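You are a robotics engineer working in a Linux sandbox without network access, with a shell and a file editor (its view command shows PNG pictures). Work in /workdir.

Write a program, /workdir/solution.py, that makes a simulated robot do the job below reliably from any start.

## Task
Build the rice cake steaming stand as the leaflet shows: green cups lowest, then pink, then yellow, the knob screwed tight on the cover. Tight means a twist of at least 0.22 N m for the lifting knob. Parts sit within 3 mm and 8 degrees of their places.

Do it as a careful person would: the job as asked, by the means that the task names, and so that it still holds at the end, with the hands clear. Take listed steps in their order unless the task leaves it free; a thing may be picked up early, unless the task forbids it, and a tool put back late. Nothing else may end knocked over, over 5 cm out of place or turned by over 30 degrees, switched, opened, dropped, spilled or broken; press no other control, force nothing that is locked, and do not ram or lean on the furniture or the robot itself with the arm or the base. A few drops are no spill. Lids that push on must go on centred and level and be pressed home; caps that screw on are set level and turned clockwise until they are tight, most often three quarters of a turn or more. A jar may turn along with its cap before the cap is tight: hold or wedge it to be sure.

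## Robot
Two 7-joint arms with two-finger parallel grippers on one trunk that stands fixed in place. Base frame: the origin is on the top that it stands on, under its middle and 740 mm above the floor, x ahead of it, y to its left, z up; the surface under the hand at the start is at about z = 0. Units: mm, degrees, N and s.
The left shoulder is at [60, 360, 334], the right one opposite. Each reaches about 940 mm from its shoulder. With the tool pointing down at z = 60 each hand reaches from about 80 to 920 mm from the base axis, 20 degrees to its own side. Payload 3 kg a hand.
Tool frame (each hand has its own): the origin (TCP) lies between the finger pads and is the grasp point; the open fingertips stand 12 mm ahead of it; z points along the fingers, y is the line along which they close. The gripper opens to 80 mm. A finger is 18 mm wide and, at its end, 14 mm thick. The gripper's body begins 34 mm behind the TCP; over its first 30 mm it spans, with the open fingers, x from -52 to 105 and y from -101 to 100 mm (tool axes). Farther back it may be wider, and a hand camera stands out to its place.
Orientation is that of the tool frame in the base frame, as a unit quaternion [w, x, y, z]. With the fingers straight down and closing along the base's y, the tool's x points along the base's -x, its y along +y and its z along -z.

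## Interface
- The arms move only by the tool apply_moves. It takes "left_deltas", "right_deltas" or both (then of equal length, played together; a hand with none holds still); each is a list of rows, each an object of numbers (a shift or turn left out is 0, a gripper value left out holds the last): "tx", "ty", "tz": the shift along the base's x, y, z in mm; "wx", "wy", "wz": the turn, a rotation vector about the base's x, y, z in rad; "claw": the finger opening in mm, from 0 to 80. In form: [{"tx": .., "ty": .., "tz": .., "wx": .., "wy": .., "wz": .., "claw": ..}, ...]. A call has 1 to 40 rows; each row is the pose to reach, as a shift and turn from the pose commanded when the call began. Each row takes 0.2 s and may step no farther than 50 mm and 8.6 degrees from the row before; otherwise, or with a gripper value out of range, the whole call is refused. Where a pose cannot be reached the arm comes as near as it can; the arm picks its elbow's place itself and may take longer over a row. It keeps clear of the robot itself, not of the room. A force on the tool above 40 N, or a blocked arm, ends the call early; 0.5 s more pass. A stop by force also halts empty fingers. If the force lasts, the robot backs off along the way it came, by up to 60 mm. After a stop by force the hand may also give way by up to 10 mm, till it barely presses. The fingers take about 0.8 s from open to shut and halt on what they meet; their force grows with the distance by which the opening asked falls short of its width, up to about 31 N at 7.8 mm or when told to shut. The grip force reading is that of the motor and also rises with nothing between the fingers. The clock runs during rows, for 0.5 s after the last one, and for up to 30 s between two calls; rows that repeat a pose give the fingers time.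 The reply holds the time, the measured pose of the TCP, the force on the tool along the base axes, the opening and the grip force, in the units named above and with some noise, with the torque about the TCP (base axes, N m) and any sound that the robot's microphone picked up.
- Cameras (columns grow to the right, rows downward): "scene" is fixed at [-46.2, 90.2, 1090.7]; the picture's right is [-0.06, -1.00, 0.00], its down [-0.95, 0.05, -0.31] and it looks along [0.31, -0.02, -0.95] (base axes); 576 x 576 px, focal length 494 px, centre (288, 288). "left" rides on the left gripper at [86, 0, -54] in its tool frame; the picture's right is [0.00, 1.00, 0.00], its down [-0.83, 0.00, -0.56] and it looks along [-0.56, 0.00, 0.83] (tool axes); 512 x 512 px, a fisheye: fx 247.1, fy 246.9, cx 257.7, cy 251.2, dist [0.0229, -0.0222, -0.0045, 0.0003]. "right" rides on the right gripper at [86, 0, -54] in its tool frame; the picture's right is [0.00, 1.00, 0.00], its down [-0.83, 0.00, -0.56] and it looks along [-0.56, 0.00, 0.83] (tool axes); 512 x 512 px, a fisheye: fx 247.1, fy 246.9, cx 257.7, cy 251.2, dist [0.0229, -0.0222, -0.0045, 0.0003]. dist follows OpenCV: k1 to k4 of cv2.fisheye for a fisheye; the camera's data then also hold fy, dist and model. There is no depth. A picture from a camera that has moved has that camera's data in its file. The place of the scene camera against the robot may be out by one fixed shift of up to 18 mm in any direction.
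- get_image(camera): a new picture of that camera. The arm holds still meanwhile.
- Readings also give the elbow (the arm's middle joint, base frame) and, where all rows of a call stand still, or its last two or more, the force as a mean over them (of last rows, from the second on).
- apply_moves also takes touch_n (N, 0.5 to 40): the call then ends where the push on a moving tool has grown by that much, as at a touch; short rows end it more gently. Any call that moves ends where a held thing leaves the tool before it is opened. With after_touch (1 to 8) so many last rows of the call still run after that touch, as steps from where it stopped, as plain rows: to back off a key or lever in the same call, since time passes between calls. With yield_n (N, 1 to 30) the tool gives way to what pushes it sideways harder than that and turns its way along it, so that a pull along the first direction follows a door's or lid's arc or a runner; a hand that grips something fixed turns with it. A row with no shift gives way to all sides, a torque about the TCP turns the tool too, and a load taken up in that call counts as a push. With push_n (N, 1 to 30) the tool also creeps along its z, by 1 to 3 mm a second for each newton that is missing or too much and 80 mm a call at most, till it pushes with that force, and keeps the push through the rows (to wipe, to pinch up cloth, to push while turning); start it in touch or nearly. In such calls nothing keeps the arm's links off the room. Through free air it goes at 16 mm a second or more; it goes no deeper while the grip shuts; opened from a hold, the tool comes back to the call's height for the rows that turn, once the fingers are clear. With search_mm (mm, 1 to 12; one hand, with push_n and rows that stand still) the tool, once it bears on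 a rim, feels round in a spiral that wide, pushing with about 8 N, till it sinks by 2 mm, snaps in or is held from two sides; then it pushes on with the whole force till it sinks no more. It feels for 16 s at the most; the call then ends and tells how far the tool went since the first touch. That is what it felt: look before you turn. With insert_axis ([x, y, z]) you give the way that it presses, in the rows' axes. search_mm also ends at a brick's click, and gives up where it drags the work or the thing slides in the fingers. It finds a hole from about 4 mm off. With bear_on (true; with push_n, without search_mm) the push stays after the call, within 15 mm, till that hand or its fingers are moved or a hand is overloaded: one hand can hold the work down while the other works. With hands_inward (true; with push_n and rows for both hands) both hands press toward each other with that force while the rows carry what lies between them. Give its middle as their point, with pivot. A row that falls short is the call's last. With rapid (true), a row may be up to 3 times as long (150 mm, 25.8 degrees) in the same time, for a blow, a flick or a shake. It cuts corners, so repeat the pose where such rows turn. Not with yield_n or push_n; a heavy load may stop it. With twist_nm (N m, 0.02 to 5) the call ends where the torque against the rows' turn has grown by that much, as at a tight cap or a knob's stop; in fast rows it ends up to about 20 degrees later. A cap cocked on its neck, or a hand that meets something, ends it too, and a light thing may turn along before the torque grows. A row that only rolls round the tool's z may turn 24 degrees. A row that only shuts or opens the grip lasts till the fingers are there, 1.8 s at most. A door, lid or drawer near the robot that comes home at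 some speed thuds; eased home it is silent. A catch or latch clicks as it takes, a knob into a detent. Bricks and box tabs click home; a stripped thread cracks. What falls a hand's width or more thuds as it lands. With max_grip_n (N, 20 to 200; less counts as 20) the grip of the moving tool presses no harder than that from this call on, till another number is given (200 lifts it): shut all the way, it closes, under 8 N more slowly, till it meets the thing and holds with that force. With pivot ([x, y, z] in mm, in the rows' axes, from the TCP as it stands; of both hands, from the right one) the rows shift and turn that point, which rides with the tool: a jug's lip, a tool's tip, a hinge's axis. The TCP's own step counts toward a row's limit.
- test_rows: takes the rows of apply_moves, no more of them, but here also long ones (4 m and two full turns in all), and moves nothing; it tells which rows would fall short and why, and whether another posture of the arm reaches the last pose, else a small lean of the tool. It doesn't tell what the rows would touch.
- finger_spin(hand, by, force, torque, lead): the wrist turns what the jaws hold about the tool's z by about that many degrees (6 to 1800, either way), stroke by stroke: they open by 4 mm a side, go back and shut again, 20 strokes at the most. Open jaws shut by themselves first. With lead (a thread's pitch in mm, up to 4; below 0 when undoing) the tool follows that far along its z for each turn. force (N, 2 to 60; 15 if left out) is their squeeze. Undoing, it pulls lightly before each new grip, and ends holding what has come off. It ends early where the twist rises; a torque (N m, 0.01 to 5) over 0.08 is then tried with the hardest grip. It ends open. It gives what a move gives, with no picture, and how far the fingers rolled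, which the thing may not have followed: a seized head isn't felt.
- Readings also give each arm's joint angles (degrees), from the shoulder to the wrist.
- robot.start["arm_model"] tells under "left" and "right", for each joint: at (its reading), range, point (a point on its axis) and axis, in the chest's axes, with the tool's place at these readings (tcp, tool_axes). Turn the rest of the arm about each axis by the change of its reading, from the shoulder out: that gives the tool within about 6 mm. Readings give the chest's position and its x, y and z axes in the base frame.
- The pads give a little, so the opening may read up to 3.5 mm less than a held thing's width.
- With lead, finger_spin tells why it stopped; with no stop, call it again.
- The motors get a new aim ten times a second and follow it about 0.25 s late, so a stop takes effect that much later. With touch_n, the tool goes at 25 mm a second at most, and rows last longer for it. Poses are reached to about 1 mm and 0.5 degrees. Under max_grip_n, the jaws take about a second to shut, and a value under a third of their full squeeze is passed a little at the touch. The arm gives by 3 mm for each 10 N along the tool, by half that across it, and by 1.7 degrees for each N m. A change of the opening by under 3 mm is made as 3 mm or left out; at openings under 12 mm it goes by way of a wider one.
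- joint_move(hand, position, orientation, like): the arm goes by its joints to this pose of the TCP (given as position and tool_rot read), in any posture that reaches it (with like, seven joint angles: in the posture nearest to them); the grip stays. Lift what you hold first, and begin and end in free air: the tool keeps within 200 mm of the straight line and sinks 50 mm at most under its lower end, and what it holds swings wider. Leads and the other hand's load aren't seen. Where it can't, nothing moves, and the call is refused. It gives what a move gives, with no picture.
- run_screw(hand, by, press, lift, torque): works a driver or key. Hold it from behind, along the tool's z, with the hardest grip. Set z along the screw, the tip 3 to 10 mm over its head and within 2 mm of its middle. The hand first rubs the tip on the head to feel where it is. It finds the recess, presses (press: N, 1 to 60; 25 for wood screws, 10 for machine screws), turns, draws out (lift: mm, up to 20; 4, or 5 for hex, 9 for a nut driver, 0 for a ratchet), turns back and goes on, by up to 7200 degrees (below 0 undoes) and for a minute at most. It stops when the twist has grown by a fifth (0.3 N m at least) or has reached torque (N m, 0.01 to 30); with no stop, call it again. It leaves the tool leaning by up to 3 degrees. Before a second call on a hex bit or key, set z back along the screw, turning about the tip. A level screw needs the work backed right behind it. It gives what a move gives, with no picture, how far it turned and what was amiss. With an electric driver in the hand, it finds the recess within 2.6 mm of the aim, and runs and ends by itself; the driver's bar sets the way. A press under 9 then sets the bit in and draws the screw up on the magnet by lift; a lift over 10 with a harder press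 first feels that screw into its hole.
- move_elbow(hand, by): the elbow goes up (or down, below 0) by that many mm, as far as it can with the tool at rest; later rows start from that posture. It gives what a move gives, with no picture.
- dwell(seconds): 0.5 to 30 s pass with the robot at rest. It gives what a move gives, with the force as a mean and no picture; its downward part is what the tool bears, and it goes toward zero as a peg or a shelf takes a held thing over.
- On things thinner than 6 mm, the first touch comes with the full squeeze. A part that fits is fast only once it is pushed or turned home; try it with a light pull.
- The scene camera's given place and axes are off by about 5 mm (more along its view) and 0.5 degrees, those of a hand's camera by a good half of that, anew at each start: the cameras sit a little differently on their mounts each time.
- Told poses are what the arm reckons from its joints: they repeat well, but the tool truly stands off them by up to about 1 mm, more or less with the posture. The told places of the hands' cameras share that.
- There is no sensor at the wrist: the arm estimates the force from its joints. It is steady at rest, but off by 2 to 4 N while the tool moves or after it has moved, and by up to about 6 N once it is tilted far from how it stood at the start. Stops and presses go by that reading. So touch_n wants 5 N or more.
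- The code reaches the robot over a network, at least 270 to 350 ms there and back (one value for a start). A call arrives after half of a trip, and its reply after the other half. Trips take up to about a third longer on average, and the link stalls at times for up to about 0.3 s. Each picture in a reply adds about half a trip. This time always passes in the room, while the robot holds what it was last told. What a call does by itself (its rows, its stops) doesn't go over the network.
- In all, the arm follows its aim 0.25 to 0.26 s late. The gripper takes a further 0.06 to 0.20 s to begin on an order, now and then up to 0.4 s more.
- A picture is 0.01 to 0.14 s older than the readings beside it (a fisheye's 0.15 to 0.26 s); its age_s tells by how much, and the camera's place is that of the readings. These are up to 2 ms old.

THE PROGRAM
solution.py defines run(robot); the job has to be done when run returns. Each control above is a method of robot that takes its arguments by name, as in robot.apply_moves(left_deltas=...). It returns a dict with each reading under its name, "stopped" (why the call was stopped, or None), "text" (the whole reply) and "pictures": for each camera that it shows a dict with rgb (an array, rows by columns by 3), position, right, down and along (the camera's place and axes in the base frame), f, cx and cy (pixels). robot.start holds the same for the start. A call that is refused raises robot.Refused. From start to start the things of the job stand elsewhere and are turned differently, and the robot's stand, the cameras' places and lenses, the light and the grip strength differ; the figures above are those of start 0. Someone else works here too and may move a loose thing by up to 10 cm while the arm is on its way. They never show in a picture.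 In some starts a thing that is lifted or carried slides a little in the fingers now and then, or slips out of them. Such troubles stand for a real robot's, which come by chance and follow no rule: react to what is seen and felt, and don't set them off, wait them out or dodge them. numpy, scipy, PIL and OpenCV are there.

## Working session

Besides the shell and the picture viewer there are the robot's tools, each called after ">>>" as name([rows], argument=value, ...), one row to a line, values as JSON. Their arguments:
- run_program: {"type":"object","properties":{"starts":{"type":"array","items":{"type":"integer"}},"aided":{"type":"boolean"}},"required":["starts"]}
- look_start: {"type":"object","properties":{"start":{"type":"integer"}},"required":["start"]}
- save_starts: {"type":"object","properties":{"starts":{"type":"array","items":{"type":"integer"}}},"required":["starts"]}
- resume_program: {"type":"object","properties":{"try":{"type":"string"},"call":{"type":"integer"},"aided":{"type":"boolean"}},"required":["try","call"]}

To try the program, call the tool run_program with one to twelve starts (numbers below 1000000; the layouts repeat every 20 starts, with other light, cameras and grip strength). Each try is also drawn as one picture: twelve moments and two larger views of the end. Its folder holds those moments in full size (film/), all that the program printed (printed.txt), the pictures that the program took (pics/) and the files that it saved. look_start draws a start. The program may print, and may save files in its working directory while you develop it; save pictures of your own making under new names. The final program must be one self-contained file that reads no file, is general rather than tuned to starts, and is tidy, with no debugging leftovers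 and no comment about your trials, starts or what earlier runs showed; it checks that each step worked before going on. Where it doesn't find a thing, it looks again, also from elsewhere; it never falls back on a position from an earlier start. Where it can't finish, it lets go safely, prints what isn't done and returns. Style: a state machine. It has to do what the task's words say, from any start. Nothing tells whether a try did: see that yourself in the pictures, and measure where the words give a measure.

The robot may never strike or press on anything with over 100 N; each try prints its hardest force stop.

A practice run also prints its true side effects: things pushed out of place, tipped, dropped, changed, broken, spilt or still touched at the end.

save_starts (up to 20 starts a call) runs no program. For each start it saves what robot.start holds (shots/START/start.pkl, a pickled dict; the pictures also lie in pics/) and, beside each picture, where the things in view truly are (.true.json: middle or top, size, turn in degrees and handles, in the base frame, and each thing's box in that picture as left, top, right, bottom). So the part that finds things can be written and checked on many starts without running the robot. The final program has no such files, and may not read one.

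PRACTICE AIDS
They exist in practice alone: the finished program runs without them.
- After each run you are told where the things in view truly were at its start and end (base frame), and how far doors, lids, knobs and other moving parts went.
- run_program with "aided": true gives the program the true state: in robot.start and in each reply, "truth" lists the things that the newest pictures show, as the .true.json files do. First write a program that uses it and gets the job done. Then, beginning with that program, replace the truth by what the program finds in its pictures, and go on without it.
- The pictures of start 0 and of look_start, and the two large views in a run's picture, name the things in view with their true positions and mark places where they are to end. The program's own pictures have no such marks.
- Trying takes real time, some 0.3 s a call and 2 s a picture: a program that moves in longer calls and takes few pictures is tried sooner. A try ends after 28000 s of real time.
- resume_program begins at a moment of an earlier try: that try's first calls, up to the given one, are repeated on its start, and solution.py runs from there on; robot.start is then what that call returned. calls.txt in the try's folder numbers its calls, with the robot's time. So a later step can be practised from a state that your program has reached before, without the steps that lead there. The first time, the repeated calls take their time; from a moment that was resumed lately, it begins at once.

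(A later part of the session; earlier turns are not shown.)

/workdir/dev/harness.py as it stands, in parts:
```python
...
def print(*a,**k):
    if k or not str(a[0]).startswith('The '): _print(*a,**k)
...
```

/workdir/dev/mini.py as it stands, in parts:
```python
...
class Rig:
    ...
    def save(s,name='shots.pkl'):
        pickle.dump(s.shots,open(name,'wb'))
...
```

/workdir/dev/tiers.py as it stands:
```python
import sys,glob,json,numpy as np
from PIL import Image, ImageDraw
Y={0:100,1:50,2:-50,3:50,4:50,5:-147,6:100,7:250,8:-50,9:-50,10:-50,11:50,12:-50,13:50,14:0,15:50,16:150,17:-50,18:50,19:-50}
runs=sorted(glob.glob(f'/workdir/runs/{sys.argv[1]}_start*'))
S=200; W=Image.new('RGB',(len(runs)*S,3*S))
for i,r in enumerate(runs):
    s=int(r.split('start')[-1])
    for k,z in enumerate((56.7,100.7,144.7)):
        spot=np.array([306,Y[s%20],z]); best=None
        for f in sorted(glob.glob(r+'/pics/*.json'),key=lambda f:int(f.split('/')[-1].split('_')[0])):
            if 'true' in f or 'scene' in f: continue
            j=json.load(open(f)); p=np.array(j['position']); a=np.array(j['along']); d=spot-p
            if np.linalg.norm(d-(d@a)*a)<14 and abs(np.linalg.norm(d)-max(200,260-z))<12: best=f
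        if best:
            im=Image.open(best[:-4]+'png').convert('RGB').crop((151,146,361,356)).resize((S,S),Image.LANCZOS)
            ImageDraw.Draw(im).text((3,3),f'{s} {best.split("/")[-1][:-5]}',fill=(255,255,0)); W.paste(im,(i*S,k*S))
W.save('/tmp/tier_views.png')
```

>>> run_program(starts=[210,211,212,213,214,215,216,217,218,219])

```text
start 210: the program ran to its end; ended at 877 s after 461 calls; force stops 0; side effects: none; picture: runs/058_start210/film.png
truly, at the start (base frame, mm): steaming tier middle [239.0, 300.0, 36.0], turned -103.0 degrees; green cake cup middle [370.0, -263.0, 29.0], turned -90.0 degrees; green cake cup middle [192.0, -248.0, 15.0], turned -174.0 degrees; green cake cup middle [375.0, -409.0, 29.0], turned 33.0 degrees; green cake cup middle [247.0, -448.0, 29.0], turned 148.0 degrees; steaming tier middle [457.0, 287.0, 36.0], turned -90.0 degrees; pink cake cup middle [474.0, -183.0, 29.0], turned 119.0 degrees; pink cake cup middle [282.0, -358.0, 29.0], turned 106.0 degrees; pink cake cup middle [375.0, -488.0, 16.0], turned 130.0 degrees; pink cake cup middle [473.0, -270.0, 29.0], turned -145.0 degrees; steaming tier middle [295.0, 118.0, 36.0], turned -90.0 degrees; yellow cake cup middle [298.0, -218.0, 29.0], turned -97.0 degrees; yellow cake cup middle [449.0, -360.0, 29.0], turned -163.0 degrees; yellow cake cup middle [394.0, -164.0, 29.0], turned 58.0 degrees; yellow cake cup middle [352.0, -337.0, 29.0], turned -109.0 degrees; drip cover middle [523.0, 62.0, 25.0], turned -139.0 degrees
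truly, at the end (base frame, mm): steaming tier middle [307.0, -50.0, 146.0], turned -90.0 degrees; green cake cup middle [273.0, -15.0, 42.0], turned -20.0 degrees; steaming tier middle [307.0, -49.0, 102.0], turned -179.0 degrees; pink cake cup middle [273.0, -16.0, 86.0], turned -61.0 degrees; steaming tier middle [306.0, -50.0, 58.0], turned -90.0 degrees; yellow cake cup middle [272.0, -15.0, 130.0], turned 75.0 degrees; yellow cake cup middle [341.0, -15.0, 130.0], turned -59.0 degrees; yellow cake cup middle [341.0, -83.0, 130.0], turned 24.0 degrees; yellow cake cup middle [272.0, -85.0, 130.0], turned 65.0 degrees; drip cover middle [307.0, -50.0, 179.0], turned -179.0 degrees; lifting knob middle [306.0, -49.0, 203.0], turned -174.0 degrees
The tier is in place.
The green cup is in place.
The green cup is in place.
The green cup is in place.
The green cup is in place.
The tier is in place.
The pink cup is in place.
The pink cup is in place.
The pink cup is in place.
The pink cup is in place.
The tier is in place.
The yellow cup is in place.
The yellow cup is in place.
The yellow cup is in place.
The yellow cup is in place.
The cover is in place.
The knob is in place.
The knob is tight: it bore 0.41 N m.

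start 211: the program ran to its end; ended at 965 s after 509 calls; force stops 0; side effects: none; picture: runs/058_start211/film.png
truly, at the start (base frame, mm): steaming tier middle [265.0, 440.0, 36.0], turned -2.0 degrees; green cake cup middle [496.0, -311.0, 29.0], turned -101.0 degrees; green cake cup middle [223.0, -115.0, 29.0], turned 23.0 degrees; green cake cup middle [371.0, -411.0, 15.0], turned 156.0 degrees; green cake cup middle [300.0, -281.0, 29.0], turned -160.0 degrees; steaming tier middle [447.0, 428.0, 36.0], turned 12.0 degrees; pink cake cup middle [463.0, -47.0, 29.0], turned 86.0 degrees; pink cake cup middle [199.0, -291.0, 19.0], turned -110.0 degrees; pink cake cup middle [474.0, -232.0, 29.0], turned 43.0 degrees; pink cake cup middle [482.0, -143.0, 29.0], turned -93.0 degrees; steaming tier middle [295.0, 218.0, 36.0], turned -90.0 degrees; yellow cake cup middle [199.0, -366.0, 16.0], turned -173.0 degrees; yellow cake cup middle [422.0, -324.0, 29.0], turned -166.0 degrees; yellow cake cup middle [363.0, -62.0, 29.0], turned -156.0 degrees; yellow cake cup middle [370.0, -241.0, 29.0], turned -90.0 degrees; drip cover middle [513.0, 150.0, 25.0], turned -169.0 degrees
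truly, at the end (base frame, mm): steaming tier middle [305.0, 48.0, 146.0], turned 179.0 degrees; green cake cup middle [340.0, 82.0, 42.0], turned 81.0 degrees; steaming tier middle [305.0, 49.0, 102.0], turned -1.0 degrees; pink cake cup middle [341.0, 82.0, 86.0], turned 70.0 degrees; steaming tier middle [305.0, 49.0, 58.0], turned -91.0 degrees; yellow cake cup middle [341.0, 82.0, 130.0], turned -85.0 degrees; drip cover middle [305.0, 49.0, 179.0], turned -180.0 degrees; lifting knob middle [305.0, 49.0, 203.0], turned -180.0 degrees; snake plant middle [610.0, -690.0, 250.0], turned -60.0 degrees
The tier is in place.
The green cup is in place.
The green cup is in place.
The green cup is in place.
The green cup is in place.
The tier is in place.
The pink cup is in place.
The pink cup is in place.
The pink cup is in place.
The pink cup is in place.
The tier is in place.
The yellow cup is in place.
The yellow cup is in place.
The yellow cup is in place.
The yellow cup is in place.
The cover is in place.
The knob is in place.
The knob is tight: it bore 0.34 N m.

start 212: the program ran to its end; ended at 1087 s after 553 calls; force stops 0; side effects: none; picture: runs/058_start212/film.png
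truly, at the start (base frame, mm): steaming tier middle [242.0, 322.0, 36.0], turned 81.0 degrees; green cake cup middle [375.0, -371.0, 29.0], turned -47.0 degrees; green cake cup middle [186.0, -163.0, 15.0], turned 1.0 degrees; green cake cup middle [455.0, -290.0, 29.0], turned -142.0 degrees; green cake cup middle [193.0, -253.0, 15.0], turned -48.0 degrees; steaming tier middle [545.0, 310.0, 35.0], turned -129.0 degrees; pink cake cup middle [508.0, -154.0, 29.0], turned -14.0 degrees; pink cake cup middle [259.0, -169.0, 29.0], turned 87.0 degrees; pink cake cup middle [359.0, -456.0, 29.0], turned 127.0 degrees; pink cake cup middle [439.0, -196.0, 29.0], turned 121.0 degrees; steaming tier middle [224.0, 110.0, 36.0], turned 94.0 degrees; yellow cake cup middle [242.0, -382.0, 29.0], turned -53.0 degrees; yellow cake cup middle [485.0, -441.0, 29.0], turned 155.0 degrees; yellow cake cup middle [425.0, -115.0, 29.0], turned 128.0 degrees; yellow cake cup middle [460.0, -366.0, 29.0], turned 158.0 degrees; drip cover middle [457.0, 118.0, 25.0], turned -90.0 degrees
truly, at the end (base frame, mm): steaming tier middle [306.0, -50.0, 146.0], turned 91.0 degrees; green cake cup middle [272.0, -15.0, 42.0], turned -33.0 degrees; steaming tier middle [305.0, -50.0, 102.0], turned 180.0 degrees; pink cake cup middle [271.0, -15.0, 86.0], turned -89.0 degrees; steaming tier middle [306.0, -50.0, 58.0], turned 90.0 degrees; yellow cake cup middle [271.0, -16.0, 130.0], turned 58.0 degrees; drip cover middle [306.0, -50.0, 179.0], turned -89.0 degrees; lifting knob middle [306.0, -50.0, 203.0], turned -106.0 degrees
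The tier is in place.
The green cup is in place.
The green cup is in place.
Setback: something slipped out of the left hand.
Setback: something slipped out of the left hand.
The green cup is in place.
The green cup is in place.
The tier is in place.
Setback: something slipped out of the left hand.
The pink cup is in place.
The pink cup is in place.
The pink cup is in place.
The pink cup is in place.
The tier is in place.
The yellow cup is in place.
The yellow cup is in place.
The yellow cup is in place.
The yellow cup is in place.
The cover is in place.
The knob is in place.
The knob is tight: it bore 0.39 N m.

start 213: the program ran to its end; ended at 1017 s after 526 calls; force stops 0; side effects: none; picture: runs/058_start213/film.png
truly, at the start (base frame, mm): steaming tier middle [295.0, 387.0, 36.0], turned -90.0 degrees; green cake cup middle [340.0, -86.0, 29.0], turned 23.0 degrees; green cake cup middle [198.0, 2.0, 16.0], turned 47.0 degrees; green cake cup middle [438.0, -328.0, 29.0], turned 88.0 degrees; green cake cup middle [199.0, -131.0, 19.0], turned 148.0 degrees; steaming tier middle [497.0, 401.0, 36.0], turned -7.0 degrees; pink cake cup middle [413.0, -85.0, 29.0], turned -46.0 degrees; pink cake cup middle [261.0, -299.0, 29.0], turned -153.0 degrees; pink cake cup middle [418.0, -416.0, 15.0], turned -84.0 degrees; pink cake cup middle [497.0, -13.0, 29.0], turned 13.0 degrees; steaming tier middle [295.0, 218.0, 36.0], turned -90.0 degrees; yellow cake cup middle [288.0, -183.0, 29.0], turned -136.0 degrees; yellow cake cup middle [357.0, -399.0, 15.0], turned -173.0 degrees; yellow cake cup middle [471.0, -159.0, 29.0], turned 46.0 degrees; yellow cake cup middle [370.0, -241.0, 29.0], turned -90.0 degrees; drip cover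 middle [552.0, 218.0, 23.0], turned -176.0 degrees
truly, at the end (base frame, mm): steaming tier middle [308.0, 48.0, 146.0], turned 179.0 degrees; steaming tier middle [308.0, 48.0, 102.0], turned -91.0 degrees; pink cake cup middle [276.0, 83.0, 86.0], turned 61.0 degrees; steaming tier middle [308.0, 49.0, 58.0], turned -91.0 degrees; yellow cake cup middle [276.0, 82.0, 130.0], turned -70.0 degrees; drip cover middle [308.0, 48.0, 179.0], turned 179.0 degrees; lifting knob middle [308.0, 49.0, 203.0], turned 106.0 degrees; snake plant middle [610.0, -690.0, 250.0], turned -60.0 degrees
The tier is in place.
The green cup is in place.
The green cup is in place.
The green cup is in place.
Setback: the fingers missed the green cup.
The green cup is in place.
The tier is in place.
The pink cup is in place.
The pink cup is in place.
The pink cup is in place.
The pink cup is in place.
The tier is in place.
The yellow cup is in place.
The yellow cup is in place.
The yellow cup is in place.
The yellow cup is in place.
The cover is in place.
The knob is in place.
The knob is tight: it bore 0.50 N m.

start 214: the program ran to its end; ended at 1258 s after 622 calls; force stops 0; side effects: none; picture: runs/058_start214/film.png
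truly, at the start (base frame, mm): steaming tier middle [285.0, 380.0, 36.0], turned 96.0 degrees; green cake cup middle [350.0, -228.0, 29.0], turned -96.0 degrees; green cake cup middle [193.0, -144.0, 19.0], turned 42.0 degrees; green cake cup middle [448.0, -297.0, 29.0], turned -81.0 degrees; green cake cup middle [304.0, -438.0, 16.0], turned 98.0 degrees; steaming tier middle [541.0, 351.0, 35.0], turned -87.0 degrees; pink cake cup middle [447.0, -194.0, 29.0], turned 33.0 degrees; pink cake cup middle [199.0, -334.0, 19.0], turned -163.0 degrees; pink cake cup middle [481.0, -437.0, 16.0], turned -146.0 degrees; pink cake cup middle [457.0, -68.0, 29.0], turned -78.0 degrees; steaming tier middle [295.0, 168.0, 36.0], turned -90.0 degrees; yellow cake cup middle [247.0, -245.0, 29.0], turned -128.0 degrees; yellow cake cup middle [377.0, -303.0, 29.0], turned 16.0 degrees; yellow cake cup middle [371.0, -442.0, 19.0], turned 132.0 degrees; yellow cake cup middle [340.0, -111.0, 29.0], turned -57.0 degrees; drip cover middle [520.0, 148.0, 25.0], turned 14.0 degrees
truly, at the end (base frame, mm): steaming tier middle [305.0, 0.0, 146.0], turned 89.0 degrees; green cake cup middle [271.0, 35.0, 42.0], turned -60.0 degrees; green cake cup middle [339.0, -36.0, 42.0], turned 22.0 degrees; green cake cup middle [271.0, -34.0, 42.0], turned 51.0 degrees; steaming tier middle [305.0, 0.0, 102.0], turned -91.0 degrees; pink cake cup middle [271.0, -34.0, 86.0], turned 136.0 degrees; pink cake cup middle [339.0, -34.0, 86.0], turned -41.0 degrees; pink cake cup middle [272.0, 34.0, 86.0], turned 67.0 degrees; steaming tier middle [305.0, 0.0, 58.0], turned 179.0 degrees; yellow cake cup middle [270.0, 35.0, 130.0], turned -104.0 degrees; yellow cake cup middle [270.0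, -33.0, 130.0], turned -160.0 degrees; yellow cake cup middle [339.0, -35.0, 130.0], turned 22.0 degrees; drip cover middle [305.0, 0.0, 179.0], turned -1.0 degrees; lifting knob middle [305.0, 0.0, 203.0], turned -97.0 degrees; snake plant middle [610.0, -740.0, 250.0], turned -60.0 degrees
The tier is in place.
The green cup is in place.
The green cup is in place.
The green cup is in place.
The green cup is in place.
The tier is in place.
The pink cup is in place.
The pink cup is in place.
The pink cup is in place.
The pink cup is in place.
The tier is in place.
The yellow cup is in place.
The yellow cup is in place.
The yellow cup is in place.
The yellow cup is in place.
The cover is in place.
The knob is in place.
The knob is tight: it bore 0.36 N m.

start 215: the program ran to its end; ended at 1015 s after 541 calls; force stops 0; side effects: none; picture: runs/058_start215/film.png
truly, at the start (base frame, mm): steaming tier middle [237.0, 443.0, 36.0], turned -141.0 degrees; green cake cup middle [401.0, -140.0, 29.0], turned 102.0 degrees; green cake cup middle [288.0, -253.0, 29.0], turned 91.0 degrees; green cake cup middle [366.0, -392.0, 15.0], turned -39.0 degrees; green cake cup middle [191.0, -359.0, 19.0], turned 77.0 degrees; steaming tier middle [478.0, 391.0, 36.0], turned 5.0 degrees; pink cake cup middle [433.0, -60.0, 29.0], turned -87.0 degrees; pink cake cup middle [274.0, -339.0, 29.0], turned -113.0 degrees; pink cake cup middle [461.0, -397.0, 15.0], turned -11.0 degrees; pink cake cup middle [473.0, -124.0, 29.0], turned 19.0 degrees; steaming tier middle [216.0, 215.0, 36.0], turned 86.0 degrees; yellow cake cup middle [237.0, -99.0, 29.0], turned 64.0 degrees; yellow cake cup middle [443.0, -273.0, 29.0], turned 175.0 degrees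; yellow cake cup middle [366.0, -69.0, 29.0], turned 73.0 degrees; yellow cake cup middle [349.0, -277.0, 29.0], turned 8.0 degrees; drip cover middle [556.0, 152.0, 22.0], turned 158.0 degrees
truly, at the end (base frame, mm): steaming tier middle [305.0, 52.0, 146.0], turned 87.0 degrees; green cake cup middle [272.0, 88.0, 42.0], turned -145.0 degrees; green cake cup middle [340.0, 84.0, 42.0], turned 13.0 degrees; green cake cup middle [269.0, 19.0, 42.0], turned -59.0 degrees; green cake cup middle [337.0, 17.0, 42.0], turned -139.0 degrees; steaming tier middle [305.0, 52.0, 102.0], turned -93.0 degrees; pink cake cup middle [274.0, 89.0, 86.0], turned 26.0 degrees; pink cake cup middle [339.0, 16.0, 86.0], turned -81.0 degrees; pink cake cup middle [270.0, 20.0, 86.0], turned -59.0 degrees; steaming tier middle [305.0, 52.0, 58.0], turned 87.0 degrees; yellow cake cup middle [342.0, 84.0, 130.0], turned -154.0 degrees; yellow cake cup middle [338.0, 15.0, 130.0], turned 177.0 degrees; yellow cake cup middle [271.0, 19.0, 130.0], turned -170.0 degrees; drip cover middle [305.0, 52.0, 179.0], turned 177.0 degrees; lifting knob middle [305.0, 52.0, 203.0], turned 97.0 degrees; snake plant middle [610.0, -690.0, 250.0], turned -60.0 degrees
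The tier is in place.
The green cup is in place.
The green cup is in place.
The green cup is in place.
The green cup is in place.
The tier is in place.
The pink cup is in place.
The pink cup is in place.
The pink cup is in place.
The pink cup is in place.
The tier is in place.
The yellow cup is in place.
The yellow cup is in place.
The yellow cup is in place.
The yellow cup is in place.
The cover is in place.
The knob is in place.
The knob is tight: it bore 0.37 N m.

start 216: the program ran to its end; ended at 1038 s after 536 calls; force stops 0; side effects: none; picture: runs/058_start216/film.png
truly, at the start (base frame, mm): steaming tier middle [224.0, 537.0, 36.0], turned -179.0 degrees; green cake cup middle [425.0, -241.0, 29.0], turned -81.0 degrees; green cake cup middle [261.0, -21.0, 29.0], turned 103.0 degrees; green cake cup middle [395.0, 38.0, 29.0], turned 2.0 degrees; green cake cup middle [236.0, -287.0, 19.0], turned 66.0 degrees; steaming tier middle [493.0, 503.0, 36.0], turned -64.0 degrees; pink cake cup middle [484.0, 2.0, 29.0], turned 169.0 degrees; pink cake cup middle [252.0, -176.0, 29.0], turned -66.0 degrees; pink cake cup middle [342.0, -243.0, 29.0], turned 5.0 degrees; pink cake cup middle [403.0, -306.0, 15.0], turned 15.0 degrees; steaming tier middle [295.0, 318.0, 36.0], turned -90.0 degrees; yellow cake cup middle [193.0, 63.0, 19.0], turned 135.0 degrees; yellow cake cup middle [493.0, -220.0, 29.0], turned -150.0 degrees; yellow cake cup middle [460.0, -65.0, 29.0], turned 67.0 degrees; yellow cake cup middle [370.0, -141.0, 29.0], turned -90.0 degrees; drip cover middle [513.0, 298.0, 25.0], turned 86.0 degrees
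truly, at the end (base frame, mm): steaming tier middle [306.0, 150.0, 146.0], turned -91.0 degrees; green cake cup middle [341.0, 184.0, 42.0], turned -97.0 degrees; green cake cup middle [273.0, 116.0, 42.0], turned -61.0 degrees; green cake cup middle [272.0, 184.0, 42.0], turned -161.0 degrees; green cake cup middle [340.0, 116.0, 42.0], turned -117.0 degrees; steaming tier middle [306.0, 150.0, 58.0], turned -90.0 degrees; pink cake cup middle [273.0, 185.0, 86.0], turned 138.0 degrees; pink cake cup middle [341.0, 183.0, 86.0], turned -114.0 degrees; pink cake cup middle [272.0, 116.0, 86.0], turned -170.0 degrees; pink cake cup middle [340.0, 117.0, 86.0], turned -110.0 degrees; steaming tier middle [306.0, 151.0, 102.0], turned -91.0 degrees; yellow cake cup middle [339.0, 115.0, 130.0], turned 66.0 degrees; yellow cake cup middle [340.0, 183.0, 130.0], turned 97.0 degrees; yellow cake cup middle [272.0, 116.0, 130.0], turned 65.0 degrees; drip cover middle [306.0, 150.0, 179.0], turned 90.0 degrees; lifting knob middle [306.0, 150.0, 203.0], turned -107.0 degrees
The tier is in place.
The green cup is in place.
The green cup is in place.
The green cup is in place.
The green cup is in place.
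The tier is in place.
The pink cup is in place.
The pink cup is in place.
The pink cup is in place.
The pink cup is in place.
The tier is in place.
The yellow cup is in place.
The yellow cup is in place.
The yellow cup is in place.
The yellow cup is in place.
The cover is in place.
The knob is in place.
The knob is tight: it bore 0.35 N m.

start 217: the program ran to its end; ended at 1260 s after 649 calls; force stops 0; side effects: none; picture: runs/058_start217/film.png
truly, at the start (base frame, mm): steaming tier middle [210.0, 289.0, 35.0], turned 94.0 degrees; green cake cup middle [423.0, -116.0, 29.0], turned 117.0 degrees; green cake cup middle [282.0, -332.0, 29.0], turned 154.0 degrees; green cake cup middle [458.0, -364.0, 29.0], turned 52.0 degrees; green cake cup middle [315.0, -487.0, 20.0], turned 107.0 degrees; steaming tier middle [516.0, 358.0, 36.0], turned 121.0 degrees; pink cake cup middle [501.0, -127.0, 29.0], turned -147.0 degrees; pink cake cup middle [186.0, -216.0, 15.0], turned 52.0 degrees; pink cake cup middle [404.0, -460.0, 29.0], turned -28.0 degrees; pink cake cup middle [455.0, -263.0, 29.0], turned -90.0 degrees; steaming tier middle [295.0, 118.0, 36.0], turned -90.0 degrees; yellow cake cup middle [197.0, -374.0, 20.0], turned -94.0 degrees; yellow cake cup middle [482.0, -461.0, 29.0], turned 28.0 degrees; yellow cake cup middle [370.0, -185.0, 29.0], turned -90.0 degrees; yellow cake cup middle [367.0, -289.0, 29.0], turned 139.0 degrees; drip cover middle [518.0, 93.0, 25.0], turned -169.0 degrees
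truly, at the end (base frame, mm): steaming tier middle [306.0, -49.0, 146.0], turned 0.0 degrees; steaming tier middle [306.0, -49.0, 102.0], turned 89.0 degrees; steaming tier middle [306.0, -49.0, 58.0], turned -89.0 degrees; drip cover middle [307.0, -50.0, 179.0], turned 179.0 degrees; lifting knob middle [306.0, -50.0, 203.0], turned -92.0 degrees; glazed planter middle [620.0, 700.0, 85.0], turned -90.0 degrees
The tier is in place.
The green cup is in place.
Setback: something slipped out of the left hand.
The green cup is in place.
The green cup is in place.
The green cup is in place.
The tier is in place.
The pink cup is in place.
The pink cup is in place.
The pink cup is in place.
Setback: something slipped out of the right hand.
The pink cup is in place.
The tier is in place.
The yellow cup is in place.
Setback: something slipped out of the left hand.
The yellow cup is in place.
The yellow cup is in place.
The yellow cup is in place.
The cover is in place.
The knob is in place.
The knob is tight: it bore 0.30 N m.

start 218: the program ran to its end; ended at 974 s after 504 calls; force stops 0; side effects: none; picture: runs/058_start218/film.png
truly, at the start (base frame, mm): steaming tier middle [251.0, 456.0, 36.0], turned -28.0 degrees; green cake cup middle [444.0, -145.0, 29.0], turned 83.0 degrees; green cake cup middle [270.0, -105.0, 29.0], turned 135.0 degrees; green cake cup middle [369.0, -388.0, 16.0], turned 67.0 degrees; green cake cup middle [192.0, -71.0, 15.0], turned -177.0 degrees; steaming tier middle [496.0, 392.0, 36.0], turned -99.0 degrees; pink cake cup middle [442.0, -14.0, 29.0], turned 166.0 degrees; pink cake cup middle [198.0, -316.0, 16.0], turned 133.0 degrees; pink cake cup middle [370.0, -319.0, 29.0], turned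 -90.0 degrees; pink cake cup middle [366.0, -83.0, 29.0], turned 33.0 degrees; steaming tier middle [309.0, 266.0, 36.0], turned 179.0 degrees; yellow cake cup middle [188.0, 89.0, 15.0], turned -135.0 degrees; yellow cake cup middle [456.0, -385.0, 19.0], turned -112.0 degrees; yellow cake cup middle [468.0, -236.0, 29.0], turned 161.0 degrees; yellow cake cup middle [376.0, -164.0, 29.0], turned 153.0 degrees; drip cover middle [491.0, 181.0, 25.0], turned -108.0 degrees
truly, at the end (base frame, mm): steaming tier middle [307.0, 49.0, 146.0], turned 179.0 degrees; green cake cup middle [272.0, 16.0, 42.0], turned -26.0 degrees; steaming tier middle [307.0, 49.0, 102.0], turned 179.0 degrees; pink cake cup middle [273.0, 16.0, 86.0], turned 123.0 degrees; pink cake cup middle [274.0, 84.0, 86.0], turned 150.0 degrees; steaming tier middle [307.0, 50.0, 58.0], turned 179.0 degrees; yellow cake cup middle [273.0, 16.0, 130.0], turned 32.0 degrees; yellow cake cup middle [274.0, 84.0, 130.0], turned -75.0 degrees; drip cover middle [307.0, 49.0, 179.0], turned -90.0 degrees; lifting knob middle [306.0, 50.0, 203.0], turned 112.0 degrees; snake plant middle [610.0, -690.0, 250.0], turned -60.0 degrees
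The tier is in place.
The green cup is in place.
The green cup is in place.
The green cup is in place.
The green cup is in place.
The tier is in place.
The pink cup is in place.
The pink cup is in place.
The pink cup is in place.
The pink cup is in place.
The tier is in place.
Setback: the yellow cup is not where it was.
Setback: the part does not sit in its place.
The yellow cup is in place.
The yellow cup is in place.
The yellow cup is in place.
The cover is in place.
The knob is in place.
The knob is tight: it bore 0.33 N m.

start 219: the program ran to its end; ended at 912 s after 481 calls; force stops 0; side effects: none; picture: runs/058_start219/film.png
truly, at the start (base frame, mm): steaming tier middle [255.0, 378.0, 35.0], turned -122.0 degrees; green cake cup middle [433.0, -127.0, 29.0], turned -173.0 degrees; green cake cup middle [231.0, -178.0, 29.0], turned -15.0 degrees; green cake cup middle [497.0, -356.0, 29.0], turned 75.0 degrees; green cake cup middle [285.0, -419.0, 29.0], turned -90.0 degrees; steaming tier middle [507.0, 328.0, 36.0], turned -152.0 degrees; pink cake cup middle [400.0, -191.0, 29.0], turned 173.0 degrees; pink cake cup middle [200.0, -467.0, 16.0], turned 179.0 degrees; pink cake cup middle [425.0, -493.0, 15.0], turned 146.0 degrees; pink cake cup middle [361.0, -270.0, 29.0], turned 129.0 degrees; steaming tier middle [205.0, 158.0, 35.0], turned -108.0 degrees; yellow cake cup middle [248.0, -351.0, 29.0], turned -131.0 degrees; yellow cake cup middle [455.0, -419.0, 29.0], turned -90.0 degrees; yellow cake cup middle [357.0, -413.0, 29.0], turned 58.0 degrees; yellow cake cup middle [432.0, -324.0, 29.0], turned 17.0 degrees; drip cover middle [514.0, 101.0, 25.0], turned 89.0 degrees
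truly, at the end (base frame, mm): steaming tier middle [305.0, -48.0, 146.0], turned -91.0 degrees; green cake cup middle [271.0, -14.0, 42.0], turned 42.0 degrees; steaming tier middle [305.0, -48.0, 58.0], turned 179.0 degrees; pink cake cup middle [271.0, -14.0, 86.0], turned -48.0 degrees; steaming tier middle [304.0, -48.0, 102.0], turned 179.0 degrees; yellow cake cup middle [271.0, -15.0, 130.0], turned -57.0 degrees; yellow cake cup middle [340.0, -16.0, 130.0], turned 24.0 degrees; yellow cake cup middle [338.0, -82.0, 130.0], turned 51.0 degrees; yellow cake cup middle [270.0, -80.0, 130.0], turned 158.0 degrees; drip cover middle [304.0, -48.0, 179.0], turned 92.0 degrees; lifting knob middle [305.0, -48.0, 203.0], turned 31.0 degrees
The tier is in place.
The green cup is in place.
The green cup is in place.
The green cup is in place.
The green cup is in place.
The tier is in place.
The pink cup is in place.
The pink cup is in place.
The pink cup is in place.
The pink cup is in place.
The tier is in place.
The yellow cup is in place.
The yellow cup is in place.
The yellow cup is in place.
The yellow cup is in place.
The cover is in place.
The knob is in place.
The knob is tight: it bore 0.35 N m.
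```

```bash
cd /workdir/dev; python3 tiers.py 058; python3 - <<'E'
import glob,numpy as np
from PIL import Image, ImageDraw
runs=sorted(glob.glob('/workdir/runs/058_start*'))+sorted(glob.glob('/workdir/runs/050_start*'))
W=Image.new('RGB',(2000,4*330))
for i,r in enumerate(runs):
    f=max((f for f in glob.glob(r+'/pics/*.png') if 'scene' not in f),key=lambda f:int(f.split('/')[-1].split('_')[0]))
    im=Image.open(f).convert('RGB').crop((106,190,406,437)).resize((400,330),Image.LANCZOS)
    ImageDraw.Draw(im).text((3,3),r[-3:]+' '+f.split('/')[-1],fill=(255,255,0)); W.paste(im,(i%5*400,i//5*330))
W.save('/tmp/w/side_views.png')
# listed end positions: stand middle, tier turn, cups
T={210:((306.7,-49.7),0,[(273,-15),(273,-16),(272,-15),(341,-15),(341,-83),(272,-85)]),
211:((305,48.8),-1,[(340,82),(341,82),(341,82)]),
212:((305.8,-50),.5,[(272,-15),(271,-15),(271,-16)]),
213:((308,48.3),-1,[(276,83),(276,82)]),
214:((305,0),-1,[(271,35),(339,-36),(271,-34),(271,-34),(339,-34),(272,34),(270,35),(270,-33),(339,-35)]),
215:((305,52),-3,[(272,88),(340,84),(269,19),(337,17),(274,89),(339,16),(270,20),(342,84),(338,15),(271,19)]),
216:((306,150.2),-.5,[(341,184),(273,116),(272,184),(340,116),(273,185),(341,183),(272,116),(340,117),(339,115),(340,183),(272,116)]),
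218:((307,49.3),-1,[(272,16),(273,16),(274,84),(273,16),(274,84)]),
219:((304.6,-48),-.5,[(271,-14),(271,-14),(271,-15),(340,-16),(338,-82),(270,-80)])}
for s,(c,a,cups) in T.items():
    seats=[complex(*c)+48*np.exp(1j*np.radians(45+90*k+a)) for k in range(4)]
    print(s,round(max(min(abs(complex(*p)-q) for q in seats) for p in cups),1),end='; ')
E
cmp /workdir/runs/058_start219/solution.py /workdir/solution.py && echo && echo solution_is_the_tested_file; grep -n -E "open\(|pickle|truth|/workdir" /workdir/solution.py
```

```text
210 1.6; 211 1.5; 212 1.5; 213 1.6; 214 1.7; 215 1.9; 216 1.4; 218 0.5; 219 2.0; 
solution_is_the_tested_file
```

View /tmp/tier_views.png

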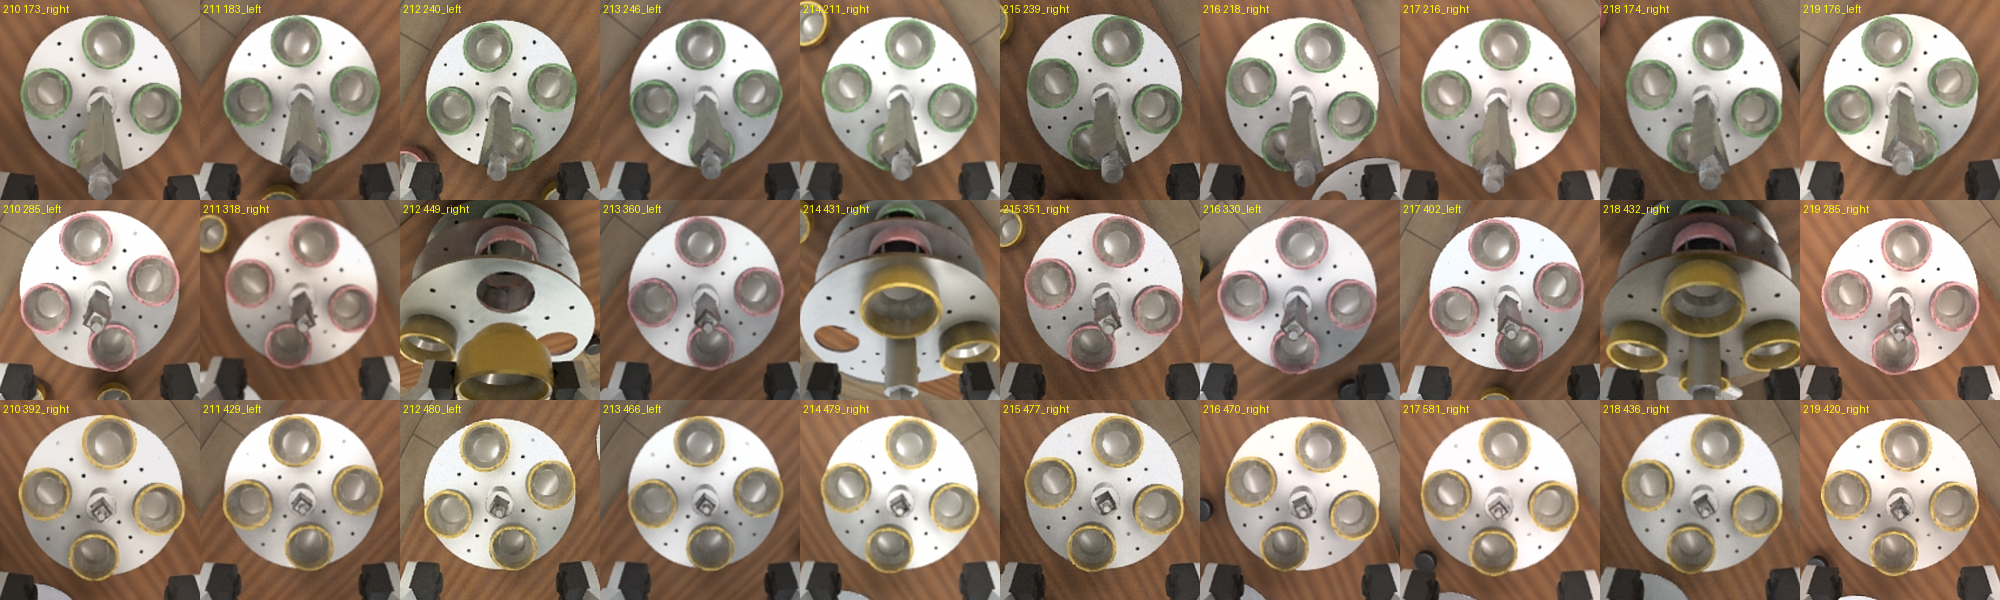

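View /tmp/w/side_views.png

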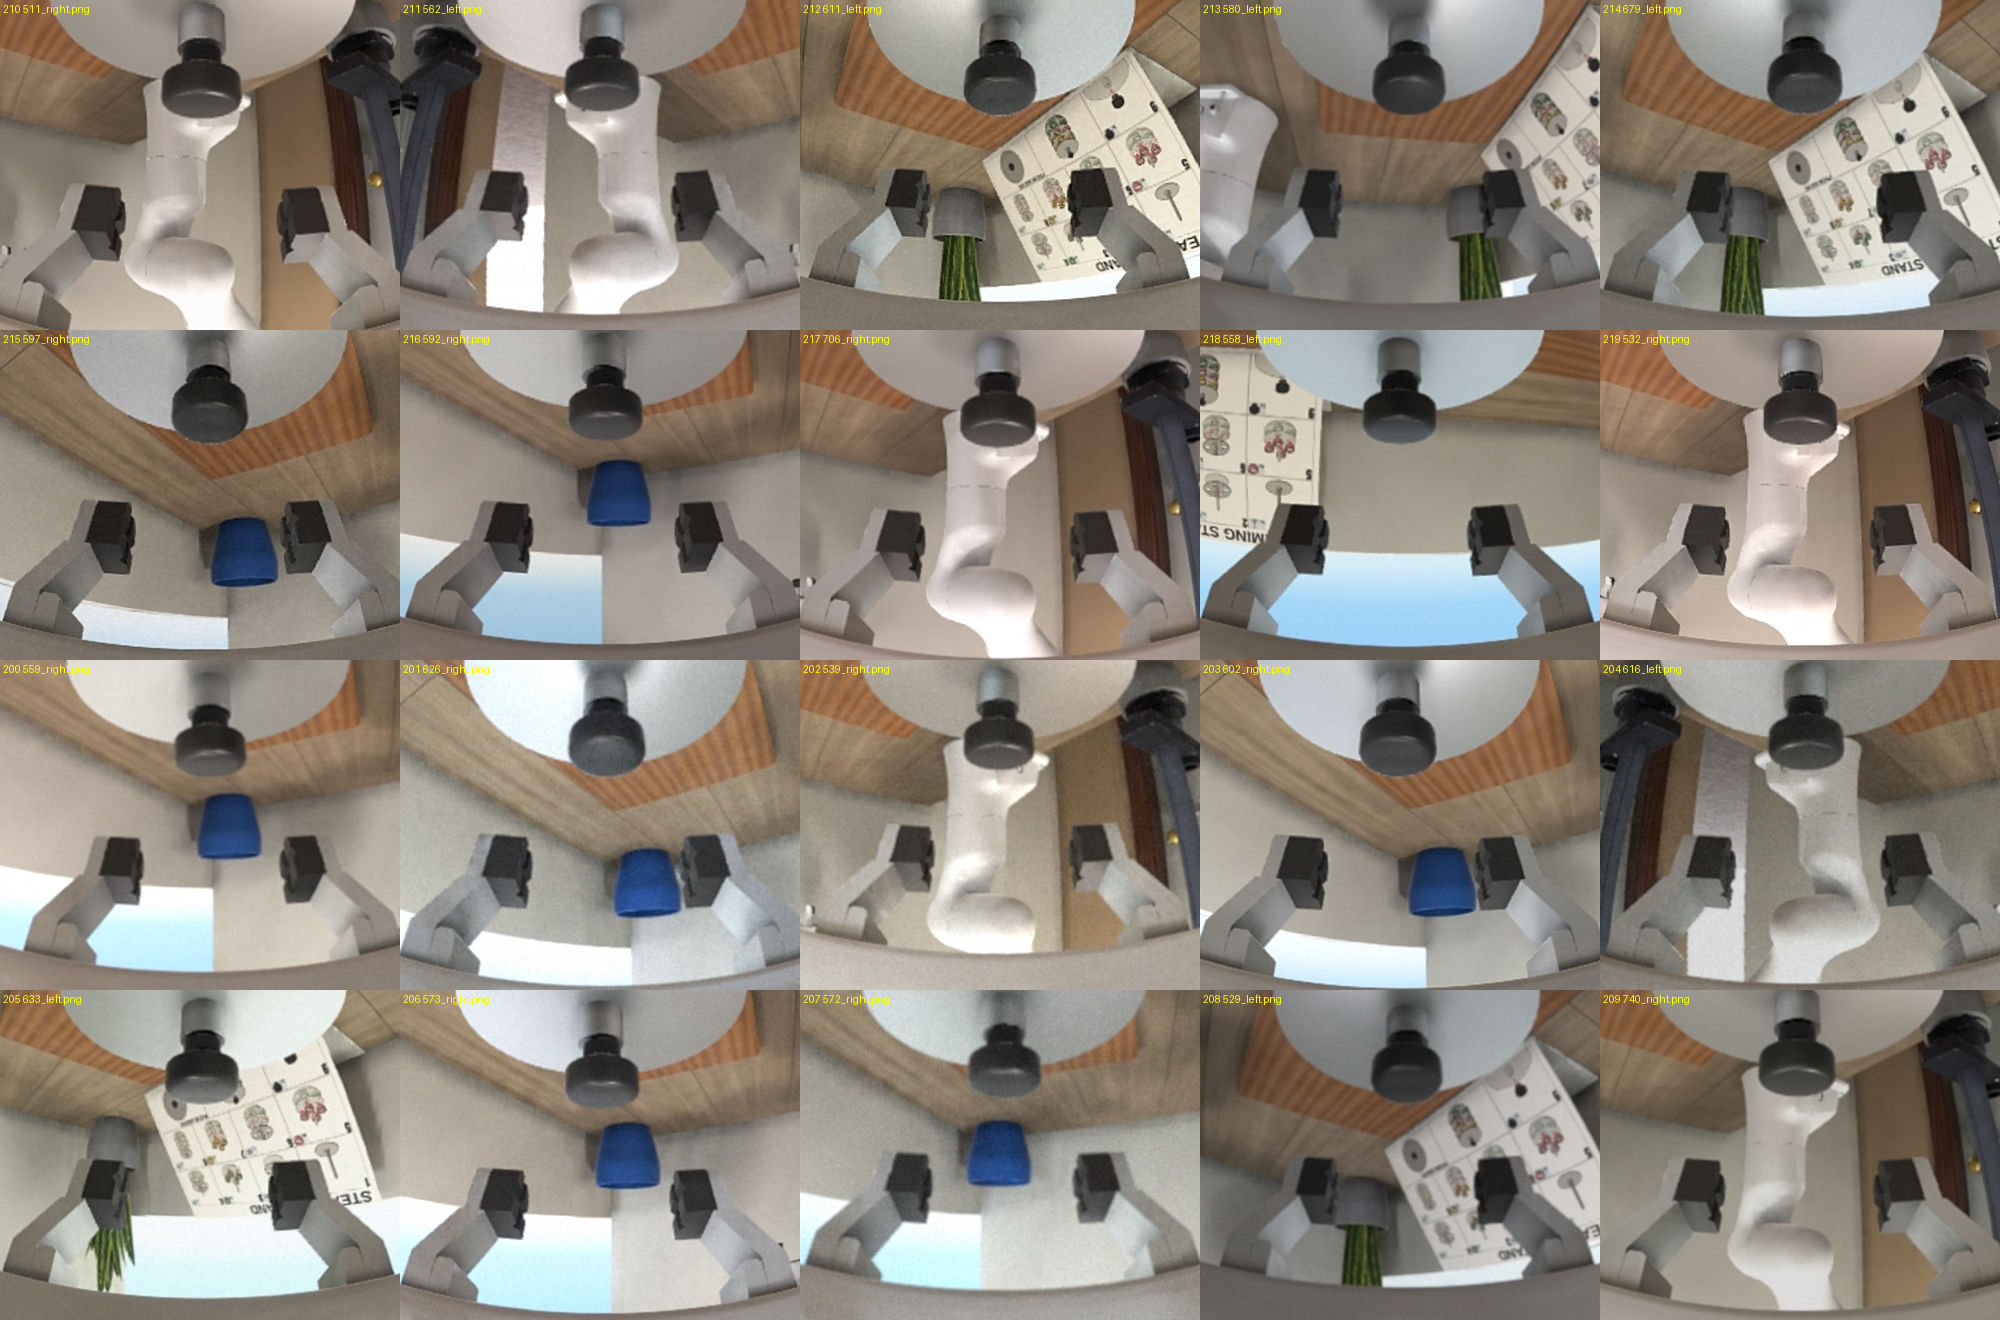

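```bash
cd /workdir/dev; sed -i 's/<12: best=f/<12 and a[2]<-0.85: best=f/' tiers.py; python3 tiers.py 058; python3 -c "
from PIL import Image
Image.open('/tmp/tier_views.png').crop((0,200,2000,400)).save('/tmp/w/pink.png')"; cmp /workdir/runs/058_start219/solution.py /workdir/solution.py && echo solution_is_the_tested_file; cat /workdir/runs/05[08]_start2*/printed.txt | grep Setback | sort | uniq -c; grep -l slipped /workdir/runs/05[08]_start2*/printed.txt | wc -l
```

```text
solution_is_the_tested_file
      1 Setback: no yellow cup can be reached.
      8 Setback: something slipped out of the left hand.
      3 Setback: something slipped out of the right hand.
      3 Setback: the fingers missed the green cup.
      1 Setback: the fingers missed the tier.
      1 Setback: the part does not sit in its place.
      1 Setback: the pink cup is not where it was.
      1 Setback: the tier is not where it was.
      2 Setback: the yellow cup is not where it was.
5
```

View /tmp/w/pink.png

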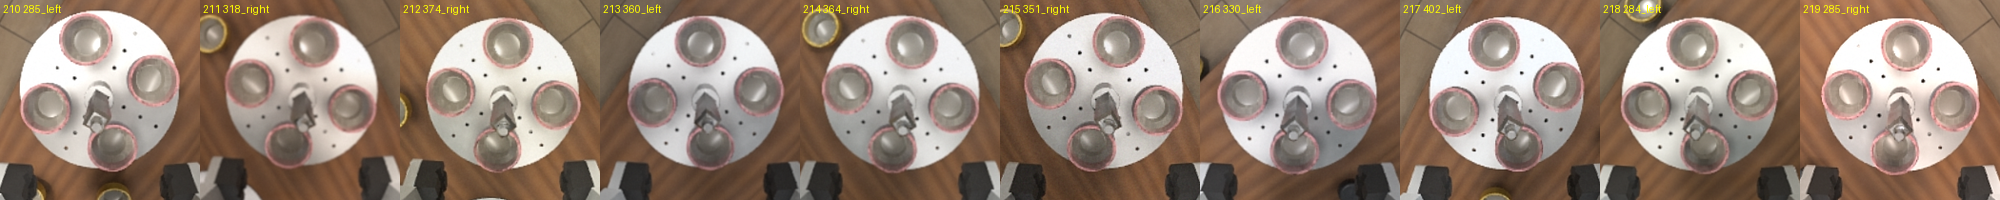

